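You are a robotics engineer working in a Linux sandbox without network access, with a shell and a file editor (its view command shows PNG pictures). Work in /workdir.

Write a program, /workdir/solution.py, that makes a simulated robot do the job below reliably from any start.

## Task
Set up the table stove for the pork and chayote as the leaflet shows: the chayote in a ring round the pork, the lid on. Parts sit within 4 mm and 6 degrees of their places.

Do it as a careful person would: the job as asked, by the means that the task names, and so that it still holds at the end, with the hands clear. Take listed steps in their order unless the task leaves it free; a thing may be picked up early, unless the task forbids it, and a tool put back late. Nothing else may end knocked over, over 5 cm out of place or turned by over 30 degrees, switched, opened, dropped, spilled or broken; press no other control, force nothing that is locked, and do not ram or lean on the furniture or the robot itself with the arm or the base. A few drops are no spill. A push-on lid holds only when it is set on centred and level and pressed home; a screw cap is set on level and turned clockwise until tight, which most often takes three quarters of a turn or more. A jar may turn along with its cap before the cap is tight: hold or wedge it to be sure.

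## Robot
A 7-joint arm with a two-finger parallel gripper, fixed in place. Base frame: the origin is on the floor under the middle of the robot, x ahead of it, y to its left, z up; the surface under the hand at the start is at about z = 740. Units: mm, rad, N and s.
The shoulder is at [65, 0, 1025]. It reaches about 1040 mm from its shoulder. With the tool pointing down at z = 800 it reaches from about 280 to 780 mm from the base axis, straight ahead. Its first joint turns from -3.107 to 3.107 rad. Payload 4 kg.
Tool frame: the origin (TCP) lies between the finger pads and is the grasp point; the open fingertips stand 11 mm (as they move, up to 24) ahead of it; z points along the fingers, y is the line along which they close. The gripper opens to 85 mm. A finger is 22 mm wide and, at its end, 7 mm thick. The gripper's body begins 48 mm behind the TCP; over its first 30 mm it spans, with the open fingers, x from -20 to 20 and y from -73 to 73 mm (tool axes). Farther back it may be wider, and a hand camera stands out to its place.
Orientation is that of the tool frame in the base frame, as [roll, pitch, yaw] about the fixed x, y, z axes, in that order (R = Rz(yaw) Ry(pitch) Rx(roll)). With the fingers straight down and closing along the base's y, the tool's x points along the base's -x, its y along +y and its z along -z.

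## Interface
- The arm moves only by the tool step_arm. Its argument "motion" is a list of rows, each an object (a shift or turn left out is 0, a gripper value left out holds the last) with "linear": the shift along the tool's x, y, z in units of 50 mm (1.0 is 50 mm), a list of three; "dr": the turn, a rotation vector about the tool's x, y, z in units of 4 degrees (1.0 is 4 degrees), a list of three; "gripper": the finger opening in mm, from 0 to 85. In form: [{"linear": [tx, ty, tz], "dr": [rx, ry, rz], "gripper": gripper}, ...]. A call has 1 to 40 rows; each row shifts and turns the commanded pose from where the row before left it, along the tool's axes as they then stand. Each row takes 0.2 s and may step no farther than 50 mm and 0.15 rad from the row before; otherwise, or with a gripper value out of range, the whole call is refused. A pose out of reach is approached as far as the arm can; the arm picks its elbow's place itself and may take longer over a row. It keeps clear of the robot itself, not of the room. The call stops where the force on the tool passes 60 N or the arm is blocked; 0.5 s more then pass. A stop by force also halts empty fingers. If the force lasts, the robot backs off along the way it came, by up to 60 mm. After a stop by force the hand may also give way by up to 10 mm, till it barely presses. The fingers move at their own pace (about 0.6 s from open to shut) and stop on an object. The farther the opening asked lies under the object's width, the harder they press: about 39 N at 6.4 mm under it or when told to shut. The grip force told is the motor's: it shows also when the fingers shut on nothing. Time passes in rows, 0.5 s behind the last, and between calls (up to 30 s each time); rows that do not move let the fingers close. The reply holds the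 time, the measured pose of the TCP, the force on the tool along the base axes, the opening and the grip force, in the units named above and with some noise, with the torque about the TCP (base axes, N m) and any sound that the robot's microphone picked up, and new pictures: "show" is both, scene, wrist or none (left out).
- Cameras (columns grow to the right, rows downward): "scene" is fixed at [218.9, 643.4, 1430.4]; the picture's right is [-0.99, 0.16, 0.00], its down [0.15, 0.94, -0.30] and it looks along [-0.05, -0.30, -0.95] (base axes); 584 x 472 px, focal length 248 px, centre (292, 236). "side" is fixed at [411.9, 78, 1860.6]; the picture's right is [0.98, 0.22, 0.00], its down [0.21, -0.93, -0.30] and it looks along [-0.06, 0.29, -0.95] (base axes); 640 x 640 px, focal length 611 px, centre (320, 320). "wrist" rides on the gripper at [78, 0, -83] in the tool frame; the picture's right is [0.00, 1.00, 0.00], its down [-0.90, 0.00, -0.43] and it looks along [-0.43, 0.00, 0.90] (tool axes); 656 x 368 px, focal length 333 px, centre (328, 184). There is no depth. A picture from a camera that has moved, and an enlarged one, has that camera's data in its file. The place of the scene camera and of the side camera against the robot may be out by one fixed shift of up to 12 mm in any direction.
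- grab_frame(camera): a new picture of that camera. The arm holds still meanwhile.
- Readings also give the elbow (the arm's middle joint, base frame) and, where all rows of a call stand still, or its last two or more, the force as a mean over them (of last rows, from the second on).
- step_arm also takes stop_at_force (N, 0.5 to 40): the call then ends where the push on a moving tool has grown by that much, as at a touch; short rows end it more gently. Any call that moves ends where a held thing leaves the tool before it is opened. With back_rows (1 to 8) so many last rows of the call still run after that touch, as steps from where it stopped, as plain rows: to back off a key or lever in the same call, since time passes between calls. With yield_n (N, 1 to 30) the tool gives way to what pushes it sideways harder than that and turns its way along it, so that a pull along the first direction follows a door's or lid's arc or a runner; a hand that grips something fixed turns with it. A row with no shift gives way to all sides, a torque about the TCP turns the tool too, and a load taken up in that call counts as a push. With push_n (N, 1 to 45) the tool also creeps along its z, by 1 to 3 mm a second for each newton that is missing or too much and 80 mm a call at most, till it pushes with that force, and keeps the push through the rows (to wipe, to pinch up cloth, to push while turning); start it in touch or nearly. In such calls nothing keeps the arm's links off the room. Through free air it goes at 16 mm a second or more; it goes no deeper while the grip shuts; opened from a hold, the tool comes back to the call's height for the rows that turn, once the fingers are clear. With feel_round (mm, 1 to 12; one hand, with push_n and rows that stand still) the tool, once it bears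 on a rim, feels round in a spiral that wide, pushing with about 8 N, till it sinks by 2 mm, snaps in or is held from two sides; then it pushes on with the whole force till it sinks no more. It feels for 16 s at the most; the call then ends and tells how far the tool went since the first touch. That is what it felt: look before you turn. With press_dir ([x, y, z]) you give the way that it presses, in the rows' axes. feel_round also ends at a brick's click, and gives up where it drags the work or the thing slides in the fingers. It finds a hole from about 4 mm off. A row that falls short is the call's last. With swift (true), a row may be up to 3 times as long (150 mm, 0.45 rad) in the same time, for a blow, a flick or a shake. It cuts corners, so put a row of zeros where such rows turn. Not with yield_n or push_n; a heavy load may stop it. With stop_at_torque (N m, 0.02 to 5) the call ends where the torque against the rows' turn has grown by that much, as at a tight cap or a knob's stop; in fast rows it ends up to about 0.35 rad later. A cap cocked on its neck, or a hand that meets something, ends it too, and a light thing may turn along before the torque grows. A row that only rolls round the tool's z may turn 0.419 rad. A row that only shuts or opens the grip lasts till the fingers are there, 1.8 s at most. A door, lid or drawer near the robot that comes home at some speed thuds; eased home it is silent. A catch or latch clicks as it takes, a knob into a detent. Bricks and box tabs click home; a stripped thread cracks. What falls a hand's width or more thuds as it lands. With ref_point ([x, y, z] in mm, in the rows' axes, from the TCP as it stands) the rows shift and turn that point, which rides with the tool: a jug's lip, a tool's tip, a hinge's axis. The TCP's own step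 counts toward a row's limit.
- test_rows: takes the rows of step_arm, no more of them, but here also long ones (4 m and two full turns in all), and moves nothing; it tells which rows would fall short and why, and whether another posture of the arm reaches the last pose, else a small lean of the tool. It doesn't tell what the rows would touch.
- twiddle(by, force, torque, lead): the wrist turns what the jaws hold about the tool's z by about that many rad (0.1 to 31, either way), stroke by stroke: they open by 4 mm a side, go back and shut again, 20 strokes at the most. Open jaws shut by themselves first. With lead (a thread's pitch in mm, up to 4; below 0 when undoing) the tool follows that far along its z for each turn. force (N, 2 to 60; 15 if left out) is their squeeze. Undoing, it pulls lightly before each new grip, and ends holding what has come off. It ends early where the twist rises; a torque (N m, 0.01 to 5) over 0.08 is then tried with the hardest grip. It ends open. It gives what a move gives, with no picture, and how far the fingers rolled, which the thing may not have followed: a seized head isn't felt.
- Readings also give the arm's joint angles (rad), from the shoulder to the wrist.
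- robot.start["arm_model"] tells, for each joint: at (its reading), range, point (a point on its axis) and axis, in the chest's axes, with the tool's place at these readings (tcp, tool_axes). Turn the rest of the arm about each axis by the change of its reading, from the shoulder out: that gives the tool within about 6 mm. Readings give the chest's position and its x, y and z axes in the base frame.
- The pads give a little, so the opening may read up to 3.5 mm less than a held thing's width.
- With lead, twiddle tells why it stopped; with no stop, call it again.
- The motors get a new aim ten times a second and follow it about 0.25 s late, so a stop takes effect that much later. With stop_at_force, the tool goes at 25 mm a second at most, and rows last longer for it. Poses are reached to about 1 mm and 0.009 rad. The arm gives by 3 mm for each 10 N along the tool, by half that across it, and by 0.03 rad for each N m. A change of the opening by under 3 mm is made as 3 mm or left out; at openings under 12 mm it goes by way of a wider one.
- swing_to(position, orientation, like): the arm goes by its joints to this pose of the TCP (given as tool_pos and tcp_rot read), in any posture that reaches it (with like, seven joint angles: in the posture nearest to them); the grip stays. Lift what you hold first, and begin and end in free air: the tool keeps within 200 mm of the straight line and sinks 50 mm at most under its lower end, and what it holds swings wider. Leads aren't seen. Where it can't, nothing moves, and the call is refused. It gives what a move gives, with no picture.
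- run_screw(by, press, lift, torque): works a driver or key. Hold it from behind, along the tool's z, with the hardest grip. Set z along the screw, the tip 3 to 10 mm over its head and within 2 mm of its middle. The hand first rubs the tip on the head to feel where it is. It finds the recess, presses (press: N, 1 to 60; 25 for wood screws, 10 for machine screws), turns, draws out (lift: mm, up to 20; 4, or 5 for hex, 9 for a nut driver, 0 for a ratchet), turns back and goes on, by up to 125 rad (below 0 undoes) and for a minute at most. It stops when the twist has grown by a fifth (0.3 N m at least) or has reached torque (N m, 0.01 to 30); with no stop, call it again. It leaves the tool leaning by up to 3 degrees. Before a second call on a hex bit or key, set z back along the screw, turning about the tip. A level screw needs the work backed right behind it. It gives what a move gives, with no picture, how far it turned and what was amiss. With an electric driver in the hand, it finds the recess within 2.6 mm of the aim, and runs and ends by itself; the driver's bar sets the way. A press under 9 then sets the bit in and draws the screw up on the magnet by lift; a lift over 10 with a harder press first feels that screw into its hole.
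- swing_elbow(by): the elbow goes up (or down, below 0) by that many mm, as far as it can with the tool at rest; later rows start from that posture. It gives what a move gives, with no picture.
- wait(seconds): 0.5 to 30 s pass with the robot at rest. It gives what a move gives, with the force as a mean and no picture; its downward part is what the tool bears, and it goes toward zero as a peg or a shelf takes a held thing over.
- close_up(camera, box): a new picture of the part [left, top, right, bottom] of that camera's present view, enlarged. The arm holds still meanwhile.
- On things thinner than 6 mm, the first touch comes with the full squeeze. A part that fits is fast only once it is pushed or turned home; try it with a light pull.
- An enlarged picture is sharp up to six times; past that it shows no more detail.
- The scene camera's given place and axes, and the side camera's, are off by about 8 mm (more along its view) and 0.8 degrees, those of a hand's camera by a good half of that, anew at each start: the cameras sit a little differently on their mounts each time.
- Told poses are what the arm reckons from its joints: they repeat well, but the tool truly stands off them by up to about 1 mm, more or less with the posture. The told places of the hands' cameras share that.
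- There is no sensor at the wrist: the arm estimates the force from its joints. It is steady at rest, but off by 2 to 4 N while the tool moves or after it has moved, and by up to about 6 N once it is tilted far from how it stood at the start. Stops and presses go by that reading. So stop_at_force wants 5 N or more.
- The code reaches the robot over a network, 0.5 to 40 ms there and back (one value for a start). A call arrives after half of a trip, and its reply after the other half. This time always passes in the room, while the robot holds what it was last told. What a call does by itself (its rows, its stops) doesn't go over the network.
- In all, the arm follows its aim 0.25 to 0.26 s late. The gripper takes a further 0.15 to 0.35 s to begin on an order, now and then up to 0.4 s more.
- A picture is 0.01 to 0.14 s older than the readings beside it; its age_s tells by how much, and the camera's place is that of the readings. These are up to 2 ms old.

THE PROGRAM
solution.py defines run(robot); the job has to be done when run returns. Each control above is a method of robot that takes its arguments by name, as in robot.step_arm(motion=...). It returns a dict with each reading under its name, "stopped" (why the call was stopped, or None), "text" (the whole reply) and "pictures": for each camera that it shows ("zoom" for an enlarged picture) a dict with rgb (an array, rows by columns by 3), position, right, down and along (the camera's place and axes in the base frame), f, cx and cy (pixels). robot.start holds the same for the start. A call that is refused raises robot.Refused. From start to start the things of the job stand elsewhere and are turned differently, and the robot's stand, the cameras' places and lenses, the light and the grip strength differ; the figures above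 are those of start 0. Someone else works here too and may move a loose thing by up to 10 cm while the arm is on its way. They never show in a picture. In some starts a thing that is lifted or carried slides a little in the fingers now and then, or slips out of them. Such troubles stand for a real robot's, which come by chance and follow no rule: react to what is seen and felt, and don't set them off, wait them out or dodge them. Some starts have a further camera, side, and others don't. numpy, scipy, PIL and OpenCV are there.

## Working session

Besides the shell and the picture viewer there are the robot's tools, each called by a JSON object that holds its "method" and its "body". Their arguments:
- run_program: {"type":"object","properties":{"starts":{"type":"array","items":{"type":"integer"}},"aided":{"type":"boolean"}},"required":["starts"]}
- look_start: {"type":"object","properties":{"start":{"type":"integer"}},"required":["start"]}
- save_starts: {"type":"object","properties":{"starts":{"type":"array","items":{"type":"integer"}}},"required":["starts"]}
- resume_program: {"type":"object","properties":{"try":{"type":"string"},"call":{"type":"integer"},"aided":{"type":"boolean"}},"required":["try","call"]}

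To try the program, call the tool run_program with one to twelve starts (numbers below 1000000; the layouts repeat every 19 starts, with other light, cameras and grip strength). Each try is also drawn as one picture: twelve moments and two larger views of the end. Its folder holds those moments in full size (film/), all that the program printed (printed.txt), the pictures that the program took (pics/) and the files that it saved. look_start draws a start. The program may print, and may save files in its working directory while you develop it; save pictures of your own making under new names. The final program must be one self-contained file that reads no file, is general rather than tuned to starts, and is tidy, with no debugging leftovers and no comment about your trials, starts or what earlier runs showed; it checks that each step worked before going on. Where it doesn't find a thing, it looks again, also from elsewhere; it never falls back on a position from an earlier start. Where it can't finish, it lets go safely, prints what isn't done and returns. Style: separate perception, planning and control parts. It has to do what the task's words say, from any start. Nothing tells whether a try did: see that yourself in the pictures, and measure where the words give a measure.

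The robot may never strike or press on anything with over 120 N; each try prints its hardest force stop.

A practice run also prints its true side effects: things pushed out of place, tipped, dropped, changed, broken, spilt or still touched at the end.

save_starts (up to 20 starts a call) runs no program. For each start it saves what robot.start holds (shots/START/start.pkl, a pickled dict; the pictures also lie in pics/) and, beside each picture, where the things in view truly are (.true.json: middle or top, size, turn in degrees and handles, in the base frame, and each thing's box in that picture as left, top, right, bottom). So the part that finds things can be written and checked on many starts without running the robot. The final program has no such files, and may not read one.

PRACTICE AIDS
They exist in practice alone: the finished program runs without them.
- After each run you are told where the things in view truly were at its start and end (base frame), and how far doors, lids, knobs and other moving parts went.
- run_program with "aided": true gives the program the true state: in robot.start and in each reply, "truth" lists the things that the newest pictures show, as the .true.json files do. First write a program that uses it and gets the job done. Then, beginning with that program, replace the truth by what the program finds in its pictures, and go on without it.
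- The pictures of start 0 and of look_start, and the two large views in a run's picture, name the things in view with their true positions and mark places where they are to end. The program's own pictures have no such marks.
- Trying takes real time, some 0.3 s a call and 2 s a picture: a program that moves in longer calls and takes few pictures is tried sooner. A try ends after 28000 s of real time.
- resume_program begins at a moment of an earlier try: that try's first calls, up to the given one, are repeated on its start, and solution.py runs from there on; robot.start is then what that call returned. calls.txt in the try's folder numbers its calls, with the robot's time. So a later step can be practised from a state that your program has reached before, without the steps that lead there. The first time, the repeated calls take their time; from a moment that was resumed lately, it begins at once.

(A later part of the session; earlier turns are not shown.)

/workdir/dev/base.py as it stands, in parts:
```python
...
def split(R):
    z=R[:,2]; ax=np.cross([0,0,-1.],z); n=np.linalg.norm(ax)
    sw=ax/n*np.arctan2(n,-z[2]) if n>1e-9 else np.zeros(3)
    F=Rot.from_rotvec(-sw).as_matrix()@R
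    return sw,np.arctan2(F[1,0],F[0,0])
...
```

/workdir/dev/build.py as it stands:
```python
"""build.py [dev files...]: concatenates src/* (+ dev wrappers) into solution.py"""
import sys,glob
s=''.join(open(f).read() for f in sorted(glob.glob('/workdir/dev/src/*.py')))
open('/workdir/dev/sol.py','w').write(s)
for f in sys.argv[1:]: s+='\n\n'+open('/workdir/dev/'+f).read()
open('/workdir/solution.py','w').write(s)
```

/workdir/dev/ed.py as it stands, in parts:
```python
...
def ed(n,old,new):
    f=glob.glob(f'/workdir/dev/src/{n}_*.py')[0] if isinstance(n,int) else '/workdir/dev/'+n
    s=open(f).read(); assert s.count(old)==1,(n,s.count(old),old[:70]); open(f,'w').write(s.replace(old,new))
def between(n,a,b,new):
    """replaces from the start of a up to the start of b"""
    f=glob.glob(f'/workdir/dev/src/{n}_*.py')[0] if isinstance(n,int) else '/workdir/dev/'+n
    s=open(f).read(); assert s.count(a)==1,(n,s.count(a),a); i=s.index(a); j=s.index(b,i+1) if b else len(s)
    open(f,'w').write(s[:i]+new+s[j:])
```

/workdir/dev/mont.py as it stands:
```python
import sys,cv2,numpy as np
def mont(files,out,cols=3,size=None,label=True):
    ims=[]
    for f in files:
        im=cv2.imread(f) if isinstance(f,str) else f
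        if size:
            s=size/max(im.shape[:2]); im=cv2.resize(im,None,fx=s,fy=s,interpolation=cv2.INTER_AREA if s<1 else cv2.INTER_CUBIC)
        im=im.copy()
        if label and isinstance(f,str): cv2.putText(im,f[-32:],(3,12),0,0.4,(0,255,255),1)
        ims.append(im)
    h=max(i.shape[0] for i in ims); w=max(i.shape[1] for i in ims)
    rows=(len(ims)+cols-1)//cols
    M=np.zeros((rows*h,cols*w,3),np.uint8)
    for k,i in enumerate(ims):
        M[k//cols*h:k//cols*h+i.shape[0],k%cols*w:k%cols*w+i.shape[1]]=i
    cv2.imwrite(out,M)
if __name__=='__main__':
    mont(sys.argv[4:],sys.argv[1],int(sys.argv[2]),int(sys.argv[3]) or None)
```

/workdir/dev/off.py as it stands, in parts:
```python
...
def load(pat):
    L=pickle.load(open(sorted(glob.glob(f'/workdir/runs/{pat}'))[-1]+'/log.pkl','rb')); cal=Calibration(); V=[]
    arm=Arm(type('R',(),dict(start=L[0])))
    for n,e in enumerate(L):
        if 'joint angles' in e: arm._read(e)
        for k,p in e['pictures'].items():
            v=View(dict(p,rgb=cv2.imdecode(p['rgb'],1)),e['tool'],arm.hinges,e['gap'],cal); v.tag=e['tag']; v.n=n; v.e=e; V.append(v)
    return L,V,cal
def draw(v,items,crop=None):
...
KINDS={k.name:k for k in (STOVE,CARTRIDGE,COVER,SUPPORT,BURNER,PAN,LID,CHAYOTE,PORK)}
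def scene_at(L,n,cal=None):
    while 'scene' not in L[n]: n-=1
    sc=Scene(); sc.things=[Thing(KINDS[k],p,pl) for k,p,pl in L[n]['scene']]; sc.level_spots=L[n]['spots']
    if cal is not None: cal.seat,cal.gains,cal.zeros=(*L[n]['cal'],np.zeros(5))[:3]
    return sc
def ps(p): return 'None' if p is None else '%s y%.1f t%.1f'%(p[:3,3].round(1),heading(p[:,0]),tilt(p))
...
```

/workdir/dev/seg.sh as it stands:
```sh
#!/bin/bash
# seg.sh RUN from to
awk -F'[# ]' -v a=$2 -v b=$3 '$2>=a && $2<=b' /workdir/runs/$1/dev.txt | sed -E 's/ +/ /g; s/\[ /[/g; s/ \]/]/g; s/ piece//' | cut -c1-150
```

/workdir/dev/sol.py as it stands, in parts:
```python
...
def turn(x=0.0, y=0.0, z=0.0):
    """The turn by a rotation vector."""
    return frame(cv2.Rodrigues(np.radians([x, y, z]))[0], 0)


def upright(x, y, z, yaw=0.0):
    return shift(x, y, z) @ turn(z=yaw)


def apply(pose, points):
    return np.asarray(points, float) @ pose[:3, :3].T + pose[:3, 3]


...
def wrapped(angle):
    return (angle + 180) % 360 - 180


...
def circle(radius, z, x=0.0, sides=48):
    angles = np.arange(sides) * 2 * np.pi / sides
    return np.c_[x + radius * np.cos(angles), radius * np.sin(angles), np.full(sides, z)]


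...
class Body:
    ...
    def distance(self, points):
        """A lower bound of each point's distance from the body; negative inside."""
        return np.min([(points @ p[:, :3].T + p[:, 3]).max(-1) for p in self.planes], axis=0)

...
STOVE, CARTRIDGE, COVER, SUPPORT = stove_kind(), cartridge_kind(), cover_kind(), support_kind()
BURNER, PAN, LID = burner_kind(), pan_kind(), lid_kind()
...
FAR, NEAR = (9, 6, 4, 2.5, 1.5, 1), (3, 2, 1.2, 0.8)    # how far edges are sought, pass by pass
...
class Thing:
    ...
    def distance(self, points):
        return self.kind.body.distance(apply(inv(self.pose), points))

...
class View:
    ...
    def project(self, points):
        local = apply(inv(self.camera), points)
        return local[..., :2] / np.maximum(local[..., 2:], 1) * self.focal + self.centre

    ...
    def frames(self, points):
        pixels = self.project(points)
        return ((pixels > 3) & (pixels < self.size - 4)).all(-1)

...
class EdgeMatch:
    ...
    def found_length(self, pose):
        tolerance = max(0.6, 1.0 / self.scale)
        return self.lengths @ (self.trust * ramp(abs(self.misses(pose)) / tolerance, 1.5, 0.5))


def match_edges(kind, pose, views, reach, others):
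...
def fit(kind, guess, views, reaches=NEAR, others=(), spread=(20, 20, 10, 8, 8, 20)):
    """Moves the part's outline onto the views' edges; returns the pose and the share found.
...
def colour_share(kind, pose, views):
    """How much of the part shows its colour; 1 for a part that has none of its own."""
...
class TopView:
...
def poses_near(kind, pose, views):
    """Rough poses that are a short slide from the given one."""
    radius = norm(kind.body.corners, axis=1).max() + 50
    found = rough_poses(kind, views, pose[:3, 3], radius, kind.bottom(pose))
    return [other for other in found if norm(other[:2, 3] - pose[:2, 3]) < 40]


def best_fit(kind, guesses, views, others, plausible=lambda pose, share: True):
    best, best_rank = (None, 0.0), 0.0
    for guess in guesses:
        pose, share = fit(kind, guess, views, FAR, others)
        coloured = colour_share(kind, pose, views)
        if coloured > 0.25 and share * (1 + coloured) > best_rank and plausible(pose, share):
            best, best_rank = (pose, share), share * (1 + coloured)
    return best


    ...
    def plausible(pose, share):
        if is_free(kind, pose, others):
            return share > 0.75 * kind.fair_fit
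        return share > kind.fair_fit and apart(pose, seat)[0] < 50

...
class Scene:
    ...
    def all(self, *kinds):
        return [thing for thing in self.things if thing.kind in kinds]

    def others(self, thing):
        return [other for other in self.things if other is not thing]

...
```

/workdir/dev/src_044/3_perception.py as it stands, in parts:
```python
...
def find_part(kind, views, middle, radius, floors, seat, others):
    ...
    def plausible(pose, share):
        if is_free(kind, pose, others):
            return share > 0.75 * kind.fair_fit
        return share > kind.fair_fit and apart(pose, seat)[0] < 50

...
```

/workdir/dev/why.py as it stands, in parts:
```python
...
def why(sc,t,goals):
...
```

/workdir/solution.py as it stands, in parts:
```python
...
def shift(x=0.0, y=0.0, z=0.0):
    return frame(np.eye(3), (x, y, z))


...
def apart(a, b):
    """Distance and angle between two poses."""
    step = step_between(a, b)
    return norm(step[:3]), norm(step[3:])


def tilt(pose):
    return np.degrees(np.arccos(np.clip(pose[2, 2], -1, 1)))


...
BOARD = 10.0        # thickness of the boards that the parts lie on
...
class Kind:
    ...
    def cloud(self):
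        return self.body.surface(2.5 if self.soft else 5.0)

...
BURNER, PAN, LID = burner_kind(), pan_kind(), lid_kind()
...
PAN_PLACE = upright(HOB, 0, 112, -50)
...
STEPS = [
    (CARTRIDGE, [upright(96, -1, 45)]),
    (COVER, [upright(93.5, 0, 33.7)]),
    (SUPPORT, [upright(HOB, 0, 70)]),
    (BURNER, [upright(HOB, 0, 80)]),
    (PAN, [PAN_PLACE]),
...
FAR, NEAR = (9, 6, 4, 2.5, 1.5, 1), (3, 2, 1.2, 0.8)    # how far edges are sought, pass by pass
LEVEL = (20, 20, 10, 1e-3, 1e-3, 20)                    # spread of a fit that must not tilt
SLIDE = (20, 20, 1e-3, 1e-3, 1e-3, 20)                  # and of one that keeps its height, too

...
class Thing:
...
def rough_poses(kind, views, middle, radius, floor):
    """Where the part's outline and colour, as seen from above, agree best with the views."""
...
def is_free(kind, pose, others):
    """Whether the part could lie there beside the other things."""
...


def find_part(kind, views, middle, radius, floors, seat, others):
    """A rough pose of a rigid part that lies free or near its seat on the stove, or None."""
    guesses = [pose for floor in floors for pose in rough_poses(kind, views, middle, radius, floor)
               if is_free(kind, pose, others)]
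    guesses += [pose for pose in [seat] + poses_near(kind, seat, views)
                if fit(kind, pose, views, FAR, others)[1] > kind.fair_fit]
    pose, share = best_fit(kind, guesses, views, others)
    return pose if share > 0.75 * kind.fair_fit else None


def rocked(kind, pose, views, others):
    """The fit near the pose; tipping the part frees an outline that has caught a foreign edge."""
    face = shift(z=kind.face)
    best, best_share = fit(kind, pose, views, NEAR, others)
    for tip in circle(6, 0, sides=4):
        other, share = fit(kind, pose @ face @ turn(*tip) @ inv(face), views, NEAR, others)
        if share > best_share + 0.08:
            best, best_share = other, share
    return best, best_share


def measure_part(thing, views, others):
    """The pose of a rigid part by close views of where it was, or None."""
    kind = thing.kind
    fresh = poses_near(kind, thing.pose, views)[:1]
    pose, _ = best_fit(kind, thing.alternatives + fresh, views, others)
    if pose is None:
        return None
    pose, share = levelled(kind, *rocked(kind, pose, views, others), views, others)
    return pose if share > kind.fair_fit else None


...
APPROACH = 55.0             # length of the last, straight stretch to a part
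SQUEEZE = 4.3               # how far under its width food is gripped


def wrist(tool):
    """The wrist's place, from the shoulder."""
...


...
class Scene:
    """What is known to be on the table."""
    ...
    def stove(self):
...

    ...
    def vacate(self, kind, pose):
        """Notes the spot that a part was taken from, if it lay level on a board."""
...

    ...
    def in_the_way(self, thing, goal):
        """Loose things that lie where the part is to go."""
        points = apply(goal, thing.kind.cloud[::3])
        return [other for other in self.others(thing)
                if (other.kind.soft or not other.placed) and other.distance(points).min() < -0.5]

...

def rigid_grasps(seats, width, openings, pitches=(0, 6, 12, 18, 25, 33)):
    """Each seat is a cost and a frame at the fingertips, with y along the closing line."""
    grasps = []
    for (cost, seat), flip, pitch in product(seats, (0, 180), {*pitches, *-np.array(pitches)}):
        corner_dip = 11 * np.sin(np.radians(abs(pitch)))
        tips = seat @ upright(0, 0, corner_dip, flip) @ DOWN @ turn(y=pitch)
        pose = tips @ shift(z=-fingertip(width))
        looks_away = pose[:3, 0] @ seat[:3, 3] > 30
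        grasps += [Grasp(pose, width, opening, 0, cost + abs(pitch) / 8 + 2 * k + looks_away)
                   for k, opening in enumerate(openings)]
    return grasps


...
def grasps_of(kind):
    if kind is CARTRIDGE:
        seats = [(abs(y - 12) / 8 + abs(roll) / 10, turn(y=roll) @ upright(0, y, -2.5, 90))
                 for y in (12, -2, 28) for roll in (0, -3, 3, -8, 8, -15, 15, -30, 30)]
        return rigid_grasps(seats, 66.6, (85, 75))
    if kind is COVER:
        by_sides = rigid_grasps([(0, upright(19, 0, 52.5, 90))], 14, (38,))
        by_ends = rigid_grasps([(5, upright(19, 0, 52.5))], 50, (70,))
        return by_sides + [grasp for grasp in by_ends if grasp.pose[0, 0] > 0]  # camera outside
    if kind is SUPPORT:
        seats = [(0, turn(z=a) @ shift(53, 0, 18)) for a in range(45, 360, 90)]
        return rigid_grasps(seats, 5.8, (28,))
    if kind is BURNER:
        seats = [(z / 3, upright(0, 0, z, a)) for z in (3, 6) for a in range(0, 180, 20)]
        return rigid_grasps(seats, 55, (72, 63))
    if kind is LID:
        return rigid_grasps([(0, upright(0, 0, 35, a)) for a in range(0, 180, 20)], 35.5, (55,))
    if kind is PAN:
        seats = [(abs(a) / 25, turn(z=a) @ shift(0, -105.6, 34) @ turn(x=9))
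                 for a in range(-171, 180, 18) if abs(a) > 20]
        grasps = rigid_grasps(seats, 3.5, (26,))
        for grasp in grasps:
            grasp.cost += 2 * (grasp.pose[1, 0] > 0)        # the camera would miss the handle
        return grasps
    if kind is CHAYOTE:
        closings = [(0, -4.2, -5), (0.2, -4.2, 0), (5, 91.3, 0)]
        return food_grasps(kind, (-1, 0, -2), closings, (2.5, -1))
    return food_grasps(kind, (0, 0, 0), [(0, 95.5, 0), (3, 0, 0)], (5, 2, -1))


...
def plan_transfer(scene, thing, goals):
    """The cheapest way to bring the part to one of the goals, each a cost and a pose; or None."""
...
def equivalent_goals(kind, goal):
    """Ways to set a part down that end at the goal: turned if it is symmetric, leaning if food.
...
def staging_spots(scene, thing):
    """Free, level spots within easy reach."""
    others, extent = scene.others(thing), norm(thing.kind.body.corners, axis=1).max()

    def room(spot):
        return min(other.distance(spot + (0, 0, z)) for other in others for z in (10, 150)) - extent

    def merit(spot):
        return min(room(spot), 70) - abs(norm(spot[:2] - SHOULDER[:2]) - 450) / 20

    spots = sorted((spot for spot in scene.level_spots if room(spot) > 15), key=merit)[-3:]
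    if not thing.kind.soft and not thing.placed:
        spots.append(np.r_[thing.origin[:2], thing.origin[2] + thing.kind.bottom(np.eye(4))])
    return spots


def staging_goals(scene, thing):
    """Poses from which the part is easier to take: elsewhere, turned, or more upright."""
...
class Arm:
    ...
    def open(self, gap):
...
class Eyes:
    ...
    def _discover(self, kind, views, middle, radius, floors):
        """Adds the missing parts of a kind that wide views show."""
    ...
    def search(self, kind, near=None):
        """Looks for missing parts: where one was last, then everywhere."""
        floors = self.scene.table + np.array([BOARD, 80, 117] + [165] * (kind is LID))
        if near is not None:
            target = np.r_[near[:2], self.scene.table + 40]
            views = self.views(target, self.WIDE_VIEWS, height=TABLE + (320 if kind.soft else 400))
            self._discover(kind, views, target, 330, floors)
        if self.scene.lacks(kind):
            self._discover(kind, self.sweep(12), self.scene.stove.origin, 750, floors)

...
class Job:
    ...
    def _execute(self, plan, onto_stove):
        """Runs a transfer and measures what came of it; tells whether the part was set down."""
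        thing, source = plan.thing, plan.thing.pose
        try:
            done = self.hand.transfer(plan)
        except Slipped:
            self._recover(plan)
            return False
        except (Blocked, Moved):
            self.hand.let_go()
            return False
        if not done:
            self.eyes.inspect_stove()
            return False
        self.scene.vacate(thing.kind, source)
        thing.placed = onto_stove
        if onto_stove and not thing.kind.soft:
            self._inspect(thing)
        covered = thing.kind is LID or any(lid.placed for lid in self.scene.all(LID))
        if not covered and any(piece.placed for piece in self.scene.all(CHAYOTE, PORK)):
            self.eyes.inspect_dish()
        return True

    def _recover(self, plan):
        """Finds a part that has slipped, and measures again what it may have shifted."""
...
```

View /tmp/m.png

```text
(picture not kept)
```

```bash
cd /workdir/dev; cat ed.py; diff -r src src_044 && echo unchanged
cat > x1.py <<'EOF'
from ed import *
ed(3,'''def best_fit(kind, guesses, views, others, plausible=lambda pose, share: True):
    best, best_rank = (None, 0.0), 0.0
    for guess in guesses:
        pose, share = fit(kind, guess, views, FAR, others)
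        coloured = colour_share(kind, pose, views)
        if coloured > 0.25 and share * (1 + coloured) > best_rank and plausible(pose, share):
            best, best_rank = (pose, share), share * (1 + coloured)
    return best
''','''def best_fit(kind, guesses, views, others, plausible=lambda pose, share: True):
    best, best_rank = (None, 0.0), 0.0
    for guess in guesses:
        pose, share = fit(kind, guess, views, FAR, others)
        coloured = colour_share(kind, pose, views, others)
        if coloured > 0.25 and share * (1 + coloured) > best_rank and plausible(pose, share):
            best, best_rank = (pose, share), share * (1 + coloured)
    return best
''') if False else None
EOF
cat > e5.py <<'EOF'
from off import *
L,V,cal=load('044_start143'); sc=scene_at(L,281,cal); t=sc.all(COVER)[0]; print(ps(t.pose))
for n in (287,301,307):
    vs=[v for v in V if v.n<=n][-3:]
    for g in t.alternatives+poses_near(COVER,t.pose,vs)[:1]:
        p,s=fit(COVER,g,vs,FAR,sc.others(t)); m=match_edges(COVER,p,vs,1,sc.others(t))
        print(n,ps(p),'share %.2f colour %.2f len %.0f'%(s,colour_share(COVER,p,vs),sum(x.found_length(p) for x in m)),'overlap %.1f'%min(o.distance(apply(p,COVER.cloud)).min() for o in sc.others(t) if o.kind is BURNER))
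EOF
python e5.py
```

```text
"""ed(file_no, old, new): exact unique replacement in src"""
import glob
def ed(n,old,new):
    f=glob.glob(f'/workdir/dev/src/{n}_*.py')[0] if isinstance(n,int) else '/workdir/dev/'+n
    s=open(f).read(); assert s.count(old)==1,(n,s.count(old),old[:70]); open(f,'w').write(s.replace(old,new))
def between(n,a,b,new):
    """replaces from the start of a up to the start of b"""
    f=glob.glob(f'/workdir/dev/src/{n}_*.py')[0] if isinstance(n,int) else '/workdir/dev/'+n
    s=open(f).read(); assert s.count(a)==1,(n,s.count(a),a); i=s.index(a); j=s.index(b,i+1) if b else len(s)
    open(f,'w').write(s[:i]+new+s[j:])
unchanged
[419.1 455.9 774.6] y-37.3 t0.0
287 [419.5 455.3 774. ] y-37.4 t0.1 share 0.87 colour 0.76 len 2945 overlap 0.2
287 [419.5 455.3 774. ] y142.6 t0.1 share 0.89 colour 0.80 len 2732 overlap -7.7
287 [419.5 455.3 774. ] y142.6 t0.1 share 0.89 colour 0.80 len 2733 overlap -7.7
301 [419.4 455.3 774.1] y-37.2 t0.4 share 0.64 colour 0.79 len 2166 overlap -0.2
301 [419.4 455.3 774.2] y142.9 t0.5 share 0.65 colour 0.83 len 1993 overlap -7.5
301 [419.4 455.3 774.2] y142.9 t0.5 share 0.65 colour 0.83 len 1993 overlap -7.6
307 [419.6 455.6 774. ] y-37.4 t0.2 share 0.86 colour 0.76 len 2899 overlap 0.1
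307 [419.6 455.6 774. ] y142.6 t0.2 share 0.88 colour 0.80 len 2709 overlap -7.7
307 [419.6 455.6 774. ] y142.6 t0.2 share 0.88 colour 0.80 len 2708 overlap -7.7
```

```bash
cd /workdir/dev; diff -r src src_044 && echo unchanged
cat > x1.py <<'EOF'
from ed import *
ed(3,'''def best_fit(kind, guesses, views, others, plausible=lambda pose, share: True):
    best, best_rank''','''def best_fit(kind, guesses, views, others, plausible=lambda pose, share: True, lead=0.0):
    """The best of the guesses' fits; a later one has to beat an earlier one by the lead."""
    best, best_rank''')
ed(3,'''best, best_rank = (pose, share), share * (1 + coloured)''','''best, best_rank = (pose, share), (share + lead) * (1 + coloured)''')
between(3,'def find_part(','def rocked(','''def find_part(kind, views, middle, radius, floors, seat, others):
    """A rough pose of a rigid part that lies free or near its seat on the stove, or None.

    A part that has fallen may lean on another, and may have pushed food aside.
    """
    def plausible(pose, share):
        if is_free(kind, pose, [thing for thing in others if not thing.kind.soft]):
            return share > (0.75 if tilt(pose) < 15 else 1.1) * kind.fair_fit
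        return share > kind.fair_fit and apart(pose, seat)[0] < 50

    guesses = [seat] + poses_near(kind, seat, views)
    for floor in floors:
        level = rough_poses(kind, views, middle, radius, floor)
        guesses += level + [fit(kind, pose, views, WIDE, others, LOOSE)[0] for pose in level[:2]]
    return best_fit(kind, guesses, views, others, plausible)[0]


''')
ed(3,'''LEVEL = (20, 20, 10, 1e-3, 1e-3, 20)                    # spread of a fit that must not tilt
''','''WIDE = (25, 18, 13, 9, 6)
LOOSE = (30, 30, 30, 20, 20, 20)                        # spread of a fit that may tilt far,
LEVEL = (20, 20, 10, 1e-3, 1e-3, 20)                    # of one that must not tilt,
''')
ed(3,'''best_fit(kind, thing.alternatives + fresh, views, others)''','''best_fit(kind, thing.alternatives + fresh, views, others, lead=0.07 * thing.placed)''')
EOF
python x1.py; python build.py >/dev/null; cp final_043.py ../solution.py
cat > e6.py <<'EOF'
from off import *
cases=pickle.load(open('searches.pkl','rb'))
for name,n,kn,near,things,vs,later in cases:
    kind=KINDS[kn]
    sc=Scene(); sc.things=[Thing(KINDS[k],p,pl) for k,p,pl in things]
    floors = sc.table + np.array([BOARD, 45, 80, 117] + [165] * (kind is LID))
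    t0=time.time(); p=find_part(kind,vs,np.r_[near[:2],sc.table+40],330,floors,sc.stove.pose@dict(STEPS)[kind][0],sc.things)
    print(name,kn,ps(p),'%.2f'%fit(kind,p,vs,NEAR,sc.things)[1] if p is not None else '','|',later[0].split('] [')[1][:36] if later else None,'%.0fs'%(time.time()-t0))
    for v in vs: v._blurred={}
EOF
python e6.py
```

```text
unchanged
044_start0 cartridge cover [703.8  54.6 740.6] y-110.6 t9.4 0.39 | 678.3 112.2 755.2] y161.3 t8.6 ERR [ 9s
044_start120 gas cartridge [345.1 483.6 850.8] y-47.9 t8.0 0.94 | 345.3 483.4 851.3] y-47.8 t8.0 ERR [ 8s
044_start120 pan support [344.  277.4 750.3] y1.9 t0.1 0.74 | 344.1 277.3 750.3] y1.9 t0.0 ERR [ 0 7s
044_start143 cartridge cover [488.9 273.  778.1] y-38.9 t27.8 0.92 | 489.2 273.1 778.1] y-38.7 t28.0 ERR  11s
044_start143 pan support [335.8 308.3 754.4] y68.6 t13.0 0.68 | 335.6 308.5 755.1] y68.6 t12.9 ERR [ 8s
044_start143 burner head [393.  461.7 822.4] y-0.0 t1.0 0.62 | 393.  461.7 823.7] y-0.0 t0.0 ERR [  4s
044_start145 pan support [437.2 176.3 749.2] y52.4 t0.1 0.75 | 437.1 176.1 749.7] y52.4 t0.0 ERR [  8s
044_start145 burner head [678.8 401.  743.1] y0.6 t17.5 0.62 | 678.6 402.6 740. ] y0.0 t0.0 ERR [-0 4s
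044_start149 cartridge cover [563.6 123.3 764.7] y-105.7 t23.5 0.86 | 563.7 123.3 765.3] y-105.5 t23.9 ERR 10s
044_start149 burner head [ 618.6 -172.8  751.6] y0.0 t2.3 0.63 |  618.9 -173.4  749.2] y0.0 t0.0 ERR  4s
044_start149 pan [536.  503.9 749.8] y-72.7 t0.7 0.71 | 536.3 503.9 750.5] y-79.3 t0.0 ERR [ 13s
044_start149 lid [538.9  75.5 795.5] y-1.7 t26.7 0.89 | None 7s
044_start2 gas cartridge [ 89.6 606.7 782.6] y-44.7 t0.1 0.81 |  89.7 606.5 783. ] y-44.5 t0.0 ERR [ 10s
044_start2 pan support [415.  501.9 824.1] y21.4 t1.4 0.66 | 414.9 501.7 824. ] y21.4 t1.3 ERR [  7s
044_start2 burner head [768.9 407.2 748.9] y-2.1 t21.9 0.71 | 768.9 407.5 749.5] y-1.4 t20.5 ERR [ 4s
044_start3 cartridge cover [ 534.6 -136.1  765.9] y-121.4 t12.6 0.91 |  534.3 -136.3  766.2] y-121.5 t13.0  9s
044_start3 pan support [520.   64.  830.4] y63.1 t7.0 0.77 | 520.   64.2 830.6] y63.1 t7.0 ERR [  7s
044_start3 lid [ 557.  -105.7  790. ] y-0.0 t23.3 0.91 |  557.  -105.9  790.4] y-0.1 t23.4  7s
044_start5 cartridge cover [517.6 165.9 758.1] y-51.6 t9.1 0.89 | 517.4 166.2 758.3] y-51.6 t9.6 ERR [ 10s
044_start5 pan support [356.3 230.3 749.8] y0.1 t0.0 0.76 | 356.2 230.4 750.3] y0.1 t0.0 ERR [0. 7s
044_start5 burner head [383.3 351.4 748.6] y0.0 t1.2 0.60 | 383.3 351.1 750. ] y-0.0 t0.0 ERR [  4s
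044_start5 lid [426.5 401.2 794.3] y2.3 t26.1 0.87 | 426.3 401.3 794.8] y2.0 t26.3  7s
```

```bash
cd /workdir/dev; grep -n "WIDE" src/3_perception.py
cat > x1.py <<'EOF'
from ed import *
ed(3,'''return share > (0.75 if tilt(pose) < 15 else 1.1) * kind.fair_fit''','''return share > 0.75 * kind.fair_fit''')
ed(3,'''        guesses += level + [fit(kind, pose, views, WIDE, others, LOOSE)[0] for pose in level[:2]]
''','''        leaning = [fit(kind, pose, views, (25, 18, 13) + FAR, others, LOOSE) for pose in level[:2]]
        guesses += level + [pose for pose, share in leaning if share > 1.1 * kind.fair_fit]
''')
ed(3,'''WIDE = (25, 18, 13, 9, 6)
''','')
EOF
python x1.py; python build.py >/dev/null; cp final_043.py ../solution.py; python e6.py | cut -c1-120; sh seg.sh 044_start149 286 400 | cut -c1-150
```

```text
6:WIDE = (25, 18, 13, 9, 6)
395:        guesses += level + [fit(kind, pose, views, WIDE, others, LOOSE)[0] for pose in level[:2]]
044_start0 cartridge cover [703.8  54.6 740.6] y-110.6 t9.4 0.39 | 678.3 112.2 755.2] y161.3 t8.6 ERR [ 10s
044_start120 gas cartridge [345.1 483.6 850.8] y-47.9 t8.0 0.94 | 345.3 483.4 851.3] y-47.8 t8.0 ERR [ 9s
044_start120 pan support [344.  277.4 750.3] y1.9 t0.1 0.74 | 344.1 277.3 750.3] y1.9 t0.0 ERR [ 0 8s
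044_start143 cartridge cover [488.9 273.  778.1] y-38.9 t27.8 0.92 | 489.2 273.1 778.1] y-38.7 t28.0 ERR  11s
044_start143 pan support [335.8 308.3 754.4] y68.6 t13.0 0.68 | 335.6 308.5 755.1] y68.6 t12.9 ERR [ 7s
044_start143 burner head [393.1 461.7 822.5] y-0.0 t1.0 0.63 | 393.  461.7 823.7] y-0.0 t0.0 ERR [  4s
044_start145 pan support [437.2 176.3 749.2] y52.4 t0.1 0.75 | 437.1 176.1 749.7] y52.4 t0.0 ERR [  7s
044_start145 burner head [678.7 401.3 742.5] y0.2 t15.7 0.63 | 678.6 402.6 740. ] y0.0 t0.0 ERR [-0 4s
044_start149 cartridge cover [563.6 123.3 764.7] y-105.7 t23.5 0.86 | 563.7 123.3 765.3] y-105.5 t23.9 ERR 9s
044_start149 burner head [ 618.6 -172.8  751.6] y0.0 t2.3 0.63 |  618.9 -173.4  749.2] y0.0 t0.0 ERR  3s
044_start149 pan [535.9 503.9 749.8] y-70.0 t0.8 0.71 | 536.3 503.9 750.5] y-79.3 t0.0 ERR [ 11s
044_start149 lid [538.9  75.5 795.5] y-1.8 t26.7 0.89 | None 7s
044_start2 gas cartridge [ 89.6 606.7 782.6] y-44.7 t0.1 0.81 |  89.7 606.5 783. ] y-44.5 t0.0 ERR [ 10s
044_start2 pan support [415.  501.9 824.1] y21.4 t1.4 0.66 | 414.9 501.7 824. ] y21.4 t1.3 ERR [  7s
044_start2 burner head [768.9 407.5 748.5] y-2.2 t22.6 0.70 | 768.9 407.5 749.5] y-1.4 t20.5 ERR [ 4s
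044_start3 cartridge cover [ 534.6 -136.1  765.9] y-121.4 t12.6 0.91 |  534.3 -136.3  766.2] y-121.5 t13.0  9s
044_start3 pan support [520.   64.  830.4] y63.1 t7.0 0.77 | 520.   64.2 830.6] y63.1 t7.0 ERR [  7s
044_start3 lid [ 557.  -105.7  790. ] y-0.0 t23.3 0.91 |  557.  -105.9  790.4] y-0.1 t23.4  6s
044_start5 cartridge cover [517.6 165.9 758.1] y-51.6 t9.1 0.89 | 517.4 166.2 758.3] y-51.6 t9.6 ERR [ 10s
044_start5 pan support [356.3 230.3 749.9] y0.1 t0.0 0.76 | 356.2 230.4 750.3] y0.1 t0.0 ERR [0. 7s
044_start5 burner head [383.3 351.4 748.6] y0.0 t1.2 0.60 | 383.3 351.1 750. ] y-0.0 t0.0 ERR [  4s
044_start5 lid [426.4 401.2 794.3] y2.2 t26.1 0.87 | 426.3 401.3 794.8] y2.0 t26.3  7s
#286 close 0.0 -> 3.2 29.1
#287 !! DROP pan 0.73
#288 !! transfer raised Slipped() None 26.1 0.1
#290 !! search pan [630.3 300.2 964.2]
#296 find_part pan 0.70 [536. 503.9 749.8] y-79.8 t0.7 ERR [-110.4 -63.6 0.6] yaw 141.1 tilt 1/0
#302 inspect pan [62] [536.3 503.9 750.5] y-79.3 t0.0 ERR [-110.4 -64.3 0.5] yaw 141.7 tilt 0/0
#309 stands stove 0.79 [-0.1 -0.3 -0. -0. -0. 0.]
#309 inspect pan support [62] [576.9 299.5 809.5] y-176.7 t0.0 ERR [0.3 -0.2 -0.5] yaw 0.2 tilt 0/0
#316 stands stove 0.82 [-0.1 -0.1 0. 0. 0. 0.]
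#316 inspect cartridge cover [83] [578.7 157.9 773.7] y-90.0 t0.0 ERR [-0.1 0.1 -0.3] yaw -0.1 tilt 0/0
#322 stands stove 0.78 [0.3 -0.3 0. -0. 0. 0.]
#322 inspect burner head [69] [577.1 300.8 819.8] y-0.0 t0.0 ERR [0.5 0.1 -0.2] yaw -0.1 tilt 0/0
#322 !! staged False pan [569.9 654.2 749.3] y79.4 t1.0
#328 inspect pan [63] [535.4 503.8 749.7] y-77.6 t1.0 ERR [-110.3 -66.2 0.9] yaw 143.3 tilt 1/0
#328 TRANSFER pan cost 3.1/1.1 w 3.5 open 26 lean 8/9 reach 549/553 [49.7 -97.5 58.3] 55.0
#332 glance pan 0.50 [-0.2 -0.9 1.8 -0.1 -0.1 -1.4]
#334 glance pan 0.42 [2.3 0.2 0.3 0.5 -1.5 0.7]
#335 close 0.0 -> 3.2 28.8
#338 glance pan 0.35 [-0.5 -1.4 0.1 -0.1 -2. 0.3]
#338 put change [-2.6 0.3 0.8 1. 1.4 -0.1] hold ERR [-103.6 65.8 27.5] yaw 144.1 tilt 1/8
#380 !! set_down FAILED [1.5 -1.5 5.9] 3.5 29.4 [-0.3, -1.3, -0.2]
#387 !! put back
#399 !! stove [577.9 251.2 739.4] y-89.6 t0.0
```

```bash
cd /workdir/dev; sh seg.sh 044_start149 399 520 | cut -c1-130 | head -30; cat > e7.py <<'EOF'
from off import *
L,V,cal=load('044_start149'); sc=scene_at(L,322,cal); t=sc.all(PAN)[0]
ims=[]
for n in (296,302):
    vs=[v for v in V if v.n<=n][-3:]
    ims+=[draw(v,[(PAN,t.pose)]) for v in vs]
    print([ps(p) for p in poses_near(PAN,t.pose,vs)])
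    for g in (t.pose,t.pose@turn(z=-141.5)):
        p,s=fit(PAN,g,vs,FAR,sc.others(t)); m=match_edges(PAN,p,vs,1,sc.others(t))
        print(n,ps(p),'share %.2f len %.0f'%(s,sum(x.found_length(p) for x in m)))
mont(ims,'/tmp/m.png',3,560)
EOF
python e7.py
```

```text
#399 !! stove [577.9 251.2 739.4] y-89.6 t0.0
#405 inspect pan [62] [533.6 502.2 749.7] y-77.5 t0.9 ERR [-110.1 -65.9 0.8] yaw 143.4 tilt 1/0
#405 TRANSFER pan cost 5.6/3.1 w 3.5 open 26 lean 8/9 reach 640/689 [-49.7 -97.5 58.3] 55.0
#409 glance pan 0.76 [-0.4 0.5 0.9 0.7 0.2 -1.1]
#411 glance pan 0.88 [0.9 -0. 0.8 0.5 -0.3 3.9]
#411 !! transfer raised Moved() None None None
#419 inspect pan [63] [533.7 502.5 749.6] y-75.2 t0.9 ERR [-109.4 -68.4 0.5] yaw 145.7 tilt 1/0
#419 TRANSFER pan cost 7.4/1.1 w 3.5 open 26 lean 8/9 reach 633/689 [-49.7 -97.5 58.3] 55.0
#422 glance pan 0.48 [1.5 -1. 2. -0.6 -1.6 0.]
#424 glance pan 0.56 [-0.4 0.9 0.8 0.7 0. -0.1]
#425 close 0.0 -> 3.2 28.2
#429 glance pan 0.45 [-3.2 2.1 0.8 0.8 -0.8 0.9]
#429 put change [2.7 -0.2 -0.2 -0.7 0. 0.6] hold ERR [-108.6 65.4 -4.3] yaw 144.1 tilt 1/3
#431 set_down [-0.3 0.6 -0.5] 3.2 28.8 [-0.6, 0.0, -0.2]
#441 stands stove 0.69 [1. -0.1 -0. -0. 0. -0.2]
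#447 stands stove 0.67 [0.9 0.1 -0. -0. 0. -0.1]
#447 inspect pan [74, 71] [577.3 301.4 852.3] y76.1 t0.0 ERR [1.2 -0.6 0.3] yaw -0.0 tilt 0/0
#447 => misfit 0.3 144.3 [0. -0.3 0.9] ERR [1.2 -0.6 0.3] yaw -0.0 tilt 0/0 [74, 71] 
#453 stands stove 0.67 [0.9 -0.1 -0. -0. 0. -0.1]
#453 inspect pan [73] [577.1 301.4 852.2] y76.1 t0.0 ERR [1. -0.6 0.2] yaw -0.0 tilt 0/0
#453 TRANSFER pan cost 6.2/1.1 w 3.5 open 26 lean 9/9 reach 694/689 [-49.7 -97.5 58.3] 55.0
#457 glance pan 0.75 [0.3 0.4 0.3 -0.1 -0.2 -0.2]
#459 glance pan 0.75 [0.3 0.7 0.2 -0. -0.1 -0.1]
#460 close 0.0 -> 2.9 28.8
#464 glance pan 0.88 [-1.1 -0.1 0.7 1.1 -0.4 0.2]
#464 put change [0.3 -0.2 -1.3 -0.7 -0.2 -0.1] hold ERR [0.2 -1.4 -1.5] yaw 0.1 tilt 0/2
#466 set_down [-0.1 -0.5 -0.9] 2.9 29.1 [-1.7, -1.0, 0.4]
#476 stands stove 0.66 [1.2 -0.1 -0. -0. 0. -0.2]
#476 inspect pan [74] [578.1 299.2 852.4] y-139.8 t0.0 ERR [-0.1 -0.9 0.4] yaw 0.2 tilt 0/0
#476 => misfit 2.0 0.2 [0.9 1.8 1.1] ERR [-0.1 -0.9 0.4] yaw 0.2 tilt 0/0 [74] 
['[538.1 502.7 750.5] y140.0 t0.0']
296 [536.  503.8 749.9] y-79.6 t0.8 share 0.70 len 3309
296 [536.1 503.9 750. ] y139.5 t0.5 share 0.82 len 3536
['[535.1 502.7 750.5] y-100.0 t0.0']
302 [535.5 503.7 750.1] y-78.1 t1.1 share 0.63 len 2836
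302 [535.5 503.7 750.1] y139.0 t1.0 share 0.72 len 2948
```

View /tmp/m.png

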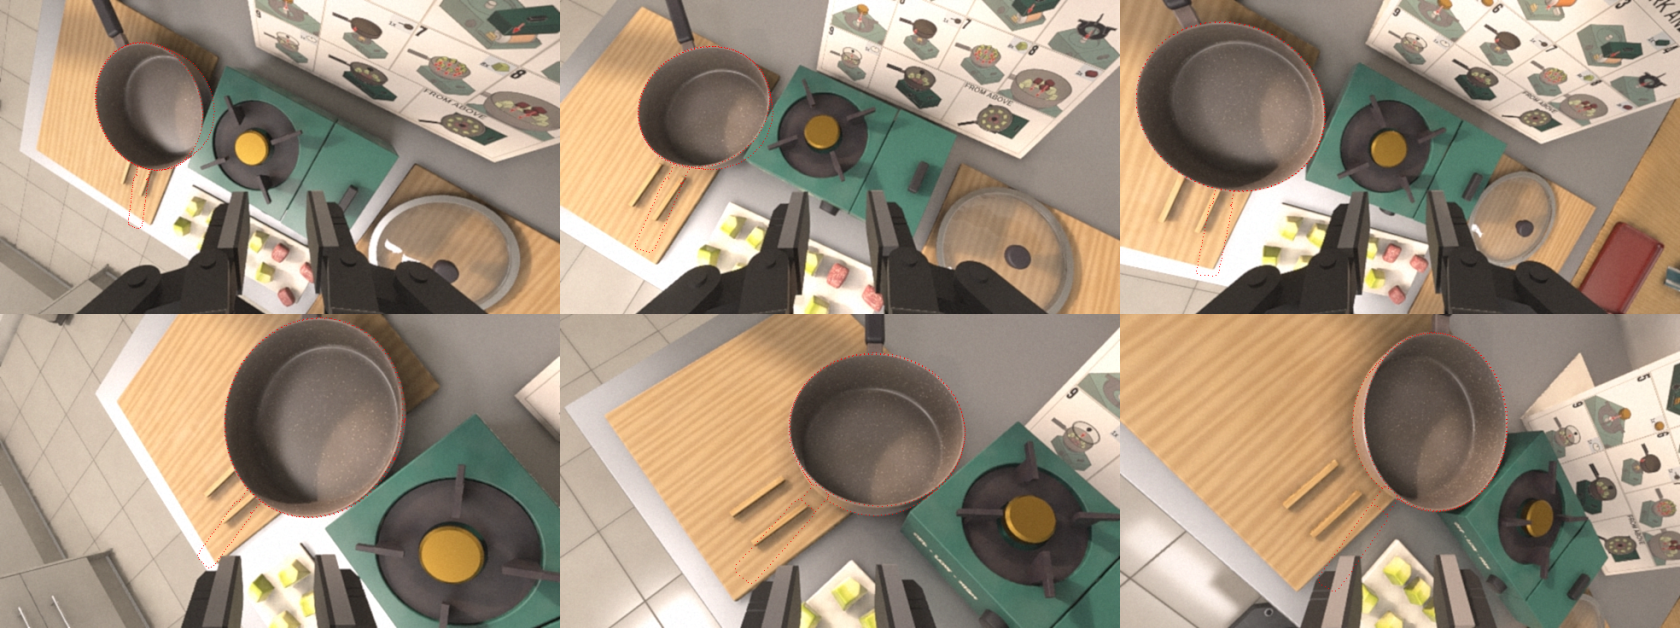

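```bash
cd /workdir/dev; cat > x2.py <<'EOF'
from ed import *
ed(5,'''self._discover(kind, views, target, 330, floors)''','''self._discover(kind, views, target, 500 if kind is PAN else 330, floors)''')
ed(4,'''        """Loose things that lie where the part is to go."""
        points = apply(goal, thing.kind.cloud[::3])
''','''        """Loose things that lie where the part is to go, or that rest on it there."""
        points = np.vstack([apply(shift(z=up) @ goal, thing.kind.cloud[::3]) for up in (0, 6)])
''')
ed(4,'''    if not thing.kind.soft and not thing.placed:
        spots.append''','''    if not thing.kind.soft and not thing.placed and tilt(thing.pose) < 6:
        spots.append''')
ed(4,'''return rigid_grasps(seats, 55, (72, 63))''','''return rigid_grasps(seats, 55, (72, 63), PITCHES + (42, 50))''')
ed(4,'''pitches=(0, 6, 12, 18, 25, 33)):''','''pitches=PITCHES):''')
ed(4,'''SQUEEZE = 4.3               # how far under its width food is gripped
''','''SQUEEZE = 4.3               # how far under its width food is gripped
PITCHES = (0, 6, 12, 18, 25, 33)
''')
ed(6,'''        except Slipped:
            self._recover(plan)
''','''        except Slipped:
            self.scene.vacate(thing.kind, source)
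            self._recover(plan)
''')
EOF
python x2.py; python build.py >/dev/null; cp final_043.py ../solution.py
cat > e8.py <<'EOF'
from why import *
def show(p): print(None if p is None else 'cost %.1f/%.1f lean %.0f/%.0f reach %.0f/%.0f put %s'%(p.cost,p.grasp.cost,180-tilt(p.take),180-tilt(p.put),norm(wrist(p.take)),norm(wrist(p.put)),p.put[:3,3]))
for run,n in (('044_start2',297),('044_start145',270)):
    L,V,cal=load(run); sc=scene_at(L,n,cal); t=sc.all(BURNER)[0]; goal=sc.stove.pose@dict(STEPS)[BURNER][0]
    print(apply(inv(sc.stove.pose),t.origin)); why(sc,t,equivalent_goals(BURNER,goal))
    show(plan_transfer(sc,t,equivalent_goals(BURNER,goal)))
    sc.obstacles=lambda thing: np.vstack([apply(o.pose,o.kind.cloud) for o in sc.others(thing)])
    show(plan_transfer(sc,t,equivalent_goals(BURNER,goal)))
    del L,V
L,V,cal=load('044_start149'); sc=scene_at(L,696,cal); c=sc.all(COVER)[0]
vs=[v for v in V if 653<v.n<=659]; p=find_part(LID,vs,np.array([564,160,780.]),330,sc.table+np.array([10,45]),sc.stove.pose@dict(STEPS)[LID][0],sc.things)
lid=Thing(LID,p); sc.things.append(lid)
print([t.kind.name for t in sc.in_the_way(c,sc.stove.pose@dict(STEPS)[COVER][0])]); show(plan_transfer(sc,lid,staging_goals(sc,lid)))
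sc=scene_at(L,290,cal); vs=[v for v in V if 290<v.n<=296]
print(ps(find_part(PAN,vs,np.array([630,300,780.]),500,sc.table+np.array([10,45,80,117]),sc.stove.pose@PAN_PLACE,sc.things)))
EOF
python e8.py
```

```text
[356.5  97.9   9.7]
burner head [768.6 407.4 749.7] y-1.5 t20.6 36 {'strain': 936, 'lean': 96, 'take': 12, 'p_strain': 20, 'p_crowd': 124}
None
None
[247.4 151.9   0. ]
burner head [678.7 402.6 739.6] y0.0 t0.0 0 {'strain': 652, 'take': 428}
None
cost 10.1/2.8 lean 6/6 reach 706/576 put [361.9 510.3 846.8]
['lid']
cost 2.7/0.0 lean 27/0 reach 449/593 put [ 619.  -173.3  808.7]
[536.1 503.9 750. ] y139.5 t0.5
```

```bash
cd /workdir/dev; grep -l -i "leaflet" ../shots/*/pics/*.true.json | head; python - <<'EOF'
import json,glob,collections
C=collections.Counter()
for f in glob.glob('/workdir/shots/*/pics/*.true.json'):
    d=json.load(open(f)); d=d if isinstance(d,list) else d.get('things',d)
    for t in d: C[t['name']]+=1
print(C)
EOF
cat > e9.py <<'EOF'
from off import *
ds={int(d.split('start')[1])%19:d for d in sorted(d[:-8] for d in glob.glob('/workdir/runs/0*/log.pkl')) if '019'<=d.split('/')[-1][:3]!='038'}
for k,d in sorted(ds.items()):
    L=pickle.load(open(d+'/log.pkl','rb')); T={}
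    for e in L:
        for t in e.get('truth') or []: T.setdefault(t['name'],t)
    s=T['table stove']; P=upright(*s['centre'],s['yaw'])@shift(0,7,-44)
    print(k,d[-12:],[(n,apply(inv(P),t['centre']).round(),t.get('size'),round(wrapped(t['yaw']-s['yaw']))) for n,t in T.items() if 'leaf' in n or 'sheet' in n or 'instr' in n])
print(list(T))
EOF
python e9.py
```

```text
Counter({'raw chayote piece': 456, 'pork collar piece': 114, 'table stove': 57, 'gas cartridge': 57, 'cartridge cover': 57, 'stove pan support': 57, 'brass burner head': 57, 'small deep pan': 57})
0 s/044_start0 []
1 /020_start77 []
2 s/044_start2 []
3 s/044_start3 []
4 /020_start80 []
5 s/044_start5 []
6 044_start120 []
7 040_start121 []
8 042_start122 []
9 /020_start85 []
10 044_start143 []
11 /019_start49 []
12 044_start145 []
13 040_start108 []
14 042_start109 []
15 041_start110 []
16 044_start149 []
17 039_start112 []
18 /019_start56 []
['table stove', 'gas cartridge', 'cartridge cover', 'stove pan support', 'brass burner head', 'small deep pan', 'raw chayote piece', 'pork collar piece']
```

```bash
cd /workdir/dev; mkdir -p surv; cat > e10.py <<'EOF'
from off import *
import copy
ds={int(d.split('start')[1])%19:d for d in sorted(d[:-8] for d in glob.glob('/workdir/runs/0*/log.pkl')) if '019'<=d.split('/')[-1][:3]!='038'}
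for k,d in sorted(ds.items()):
    L,V,cal=load(d.split('/')[-1]); n=[i for i,e in enumerate(L) if e['tag']=='transfer'][0]; sc=scene_at(L,n,cal)
    vs=[v for v in V if v.tag in('sweep','_find_stove') and v.n<45]
    for v in vs: del v.e
    pickle.dump((d,[(t.kind.name,t.pose,t.placed) for t in sc.things],vs),open('surv/%d.pkl'%k,'wb'))
    del L,V
EOF
python e10.py; cat >> off.py <<'EOF'
def survey(k):
    d,things,vs=pickle.load(open('/workdir/dev/surv/%d.pkl'%k,'rb')); sc=Scene(); sc.things=[Thing(KINDS[n],p,pl) for n,p,pl in things]
    return sc,vs
EOF
cat > e11.py <<'EOF'
from off import *
ims=[]
for k in (0,2,3,7,12,16):
    sc,vs=survey(k); P=sc.stove.pose
    pts=apply(P,[(x,125+0.45*z,z) for x in range(-270,271,30) for z in range(0,256,32)])
    for v in sorted(vs,key=lambda v:-v.frames(pts).sum())[:2]:
        im=v.rgb[...,::-1].copy()
        for x in range(-300,301,100):
            u=v.project(apply(P,(x,105,0))).astype(int); cv2.circle(im,tuple(map(int,u)),2,(0,0,255),-1); cv2.putText(im,str(x),tuple(map(int,u+3)),0,.4,(0,0,255))
        ims.append(im)
mont(ims,'/tmp/m.png',4,460)
EOF
python e11.py
```

```text
(no output)
```

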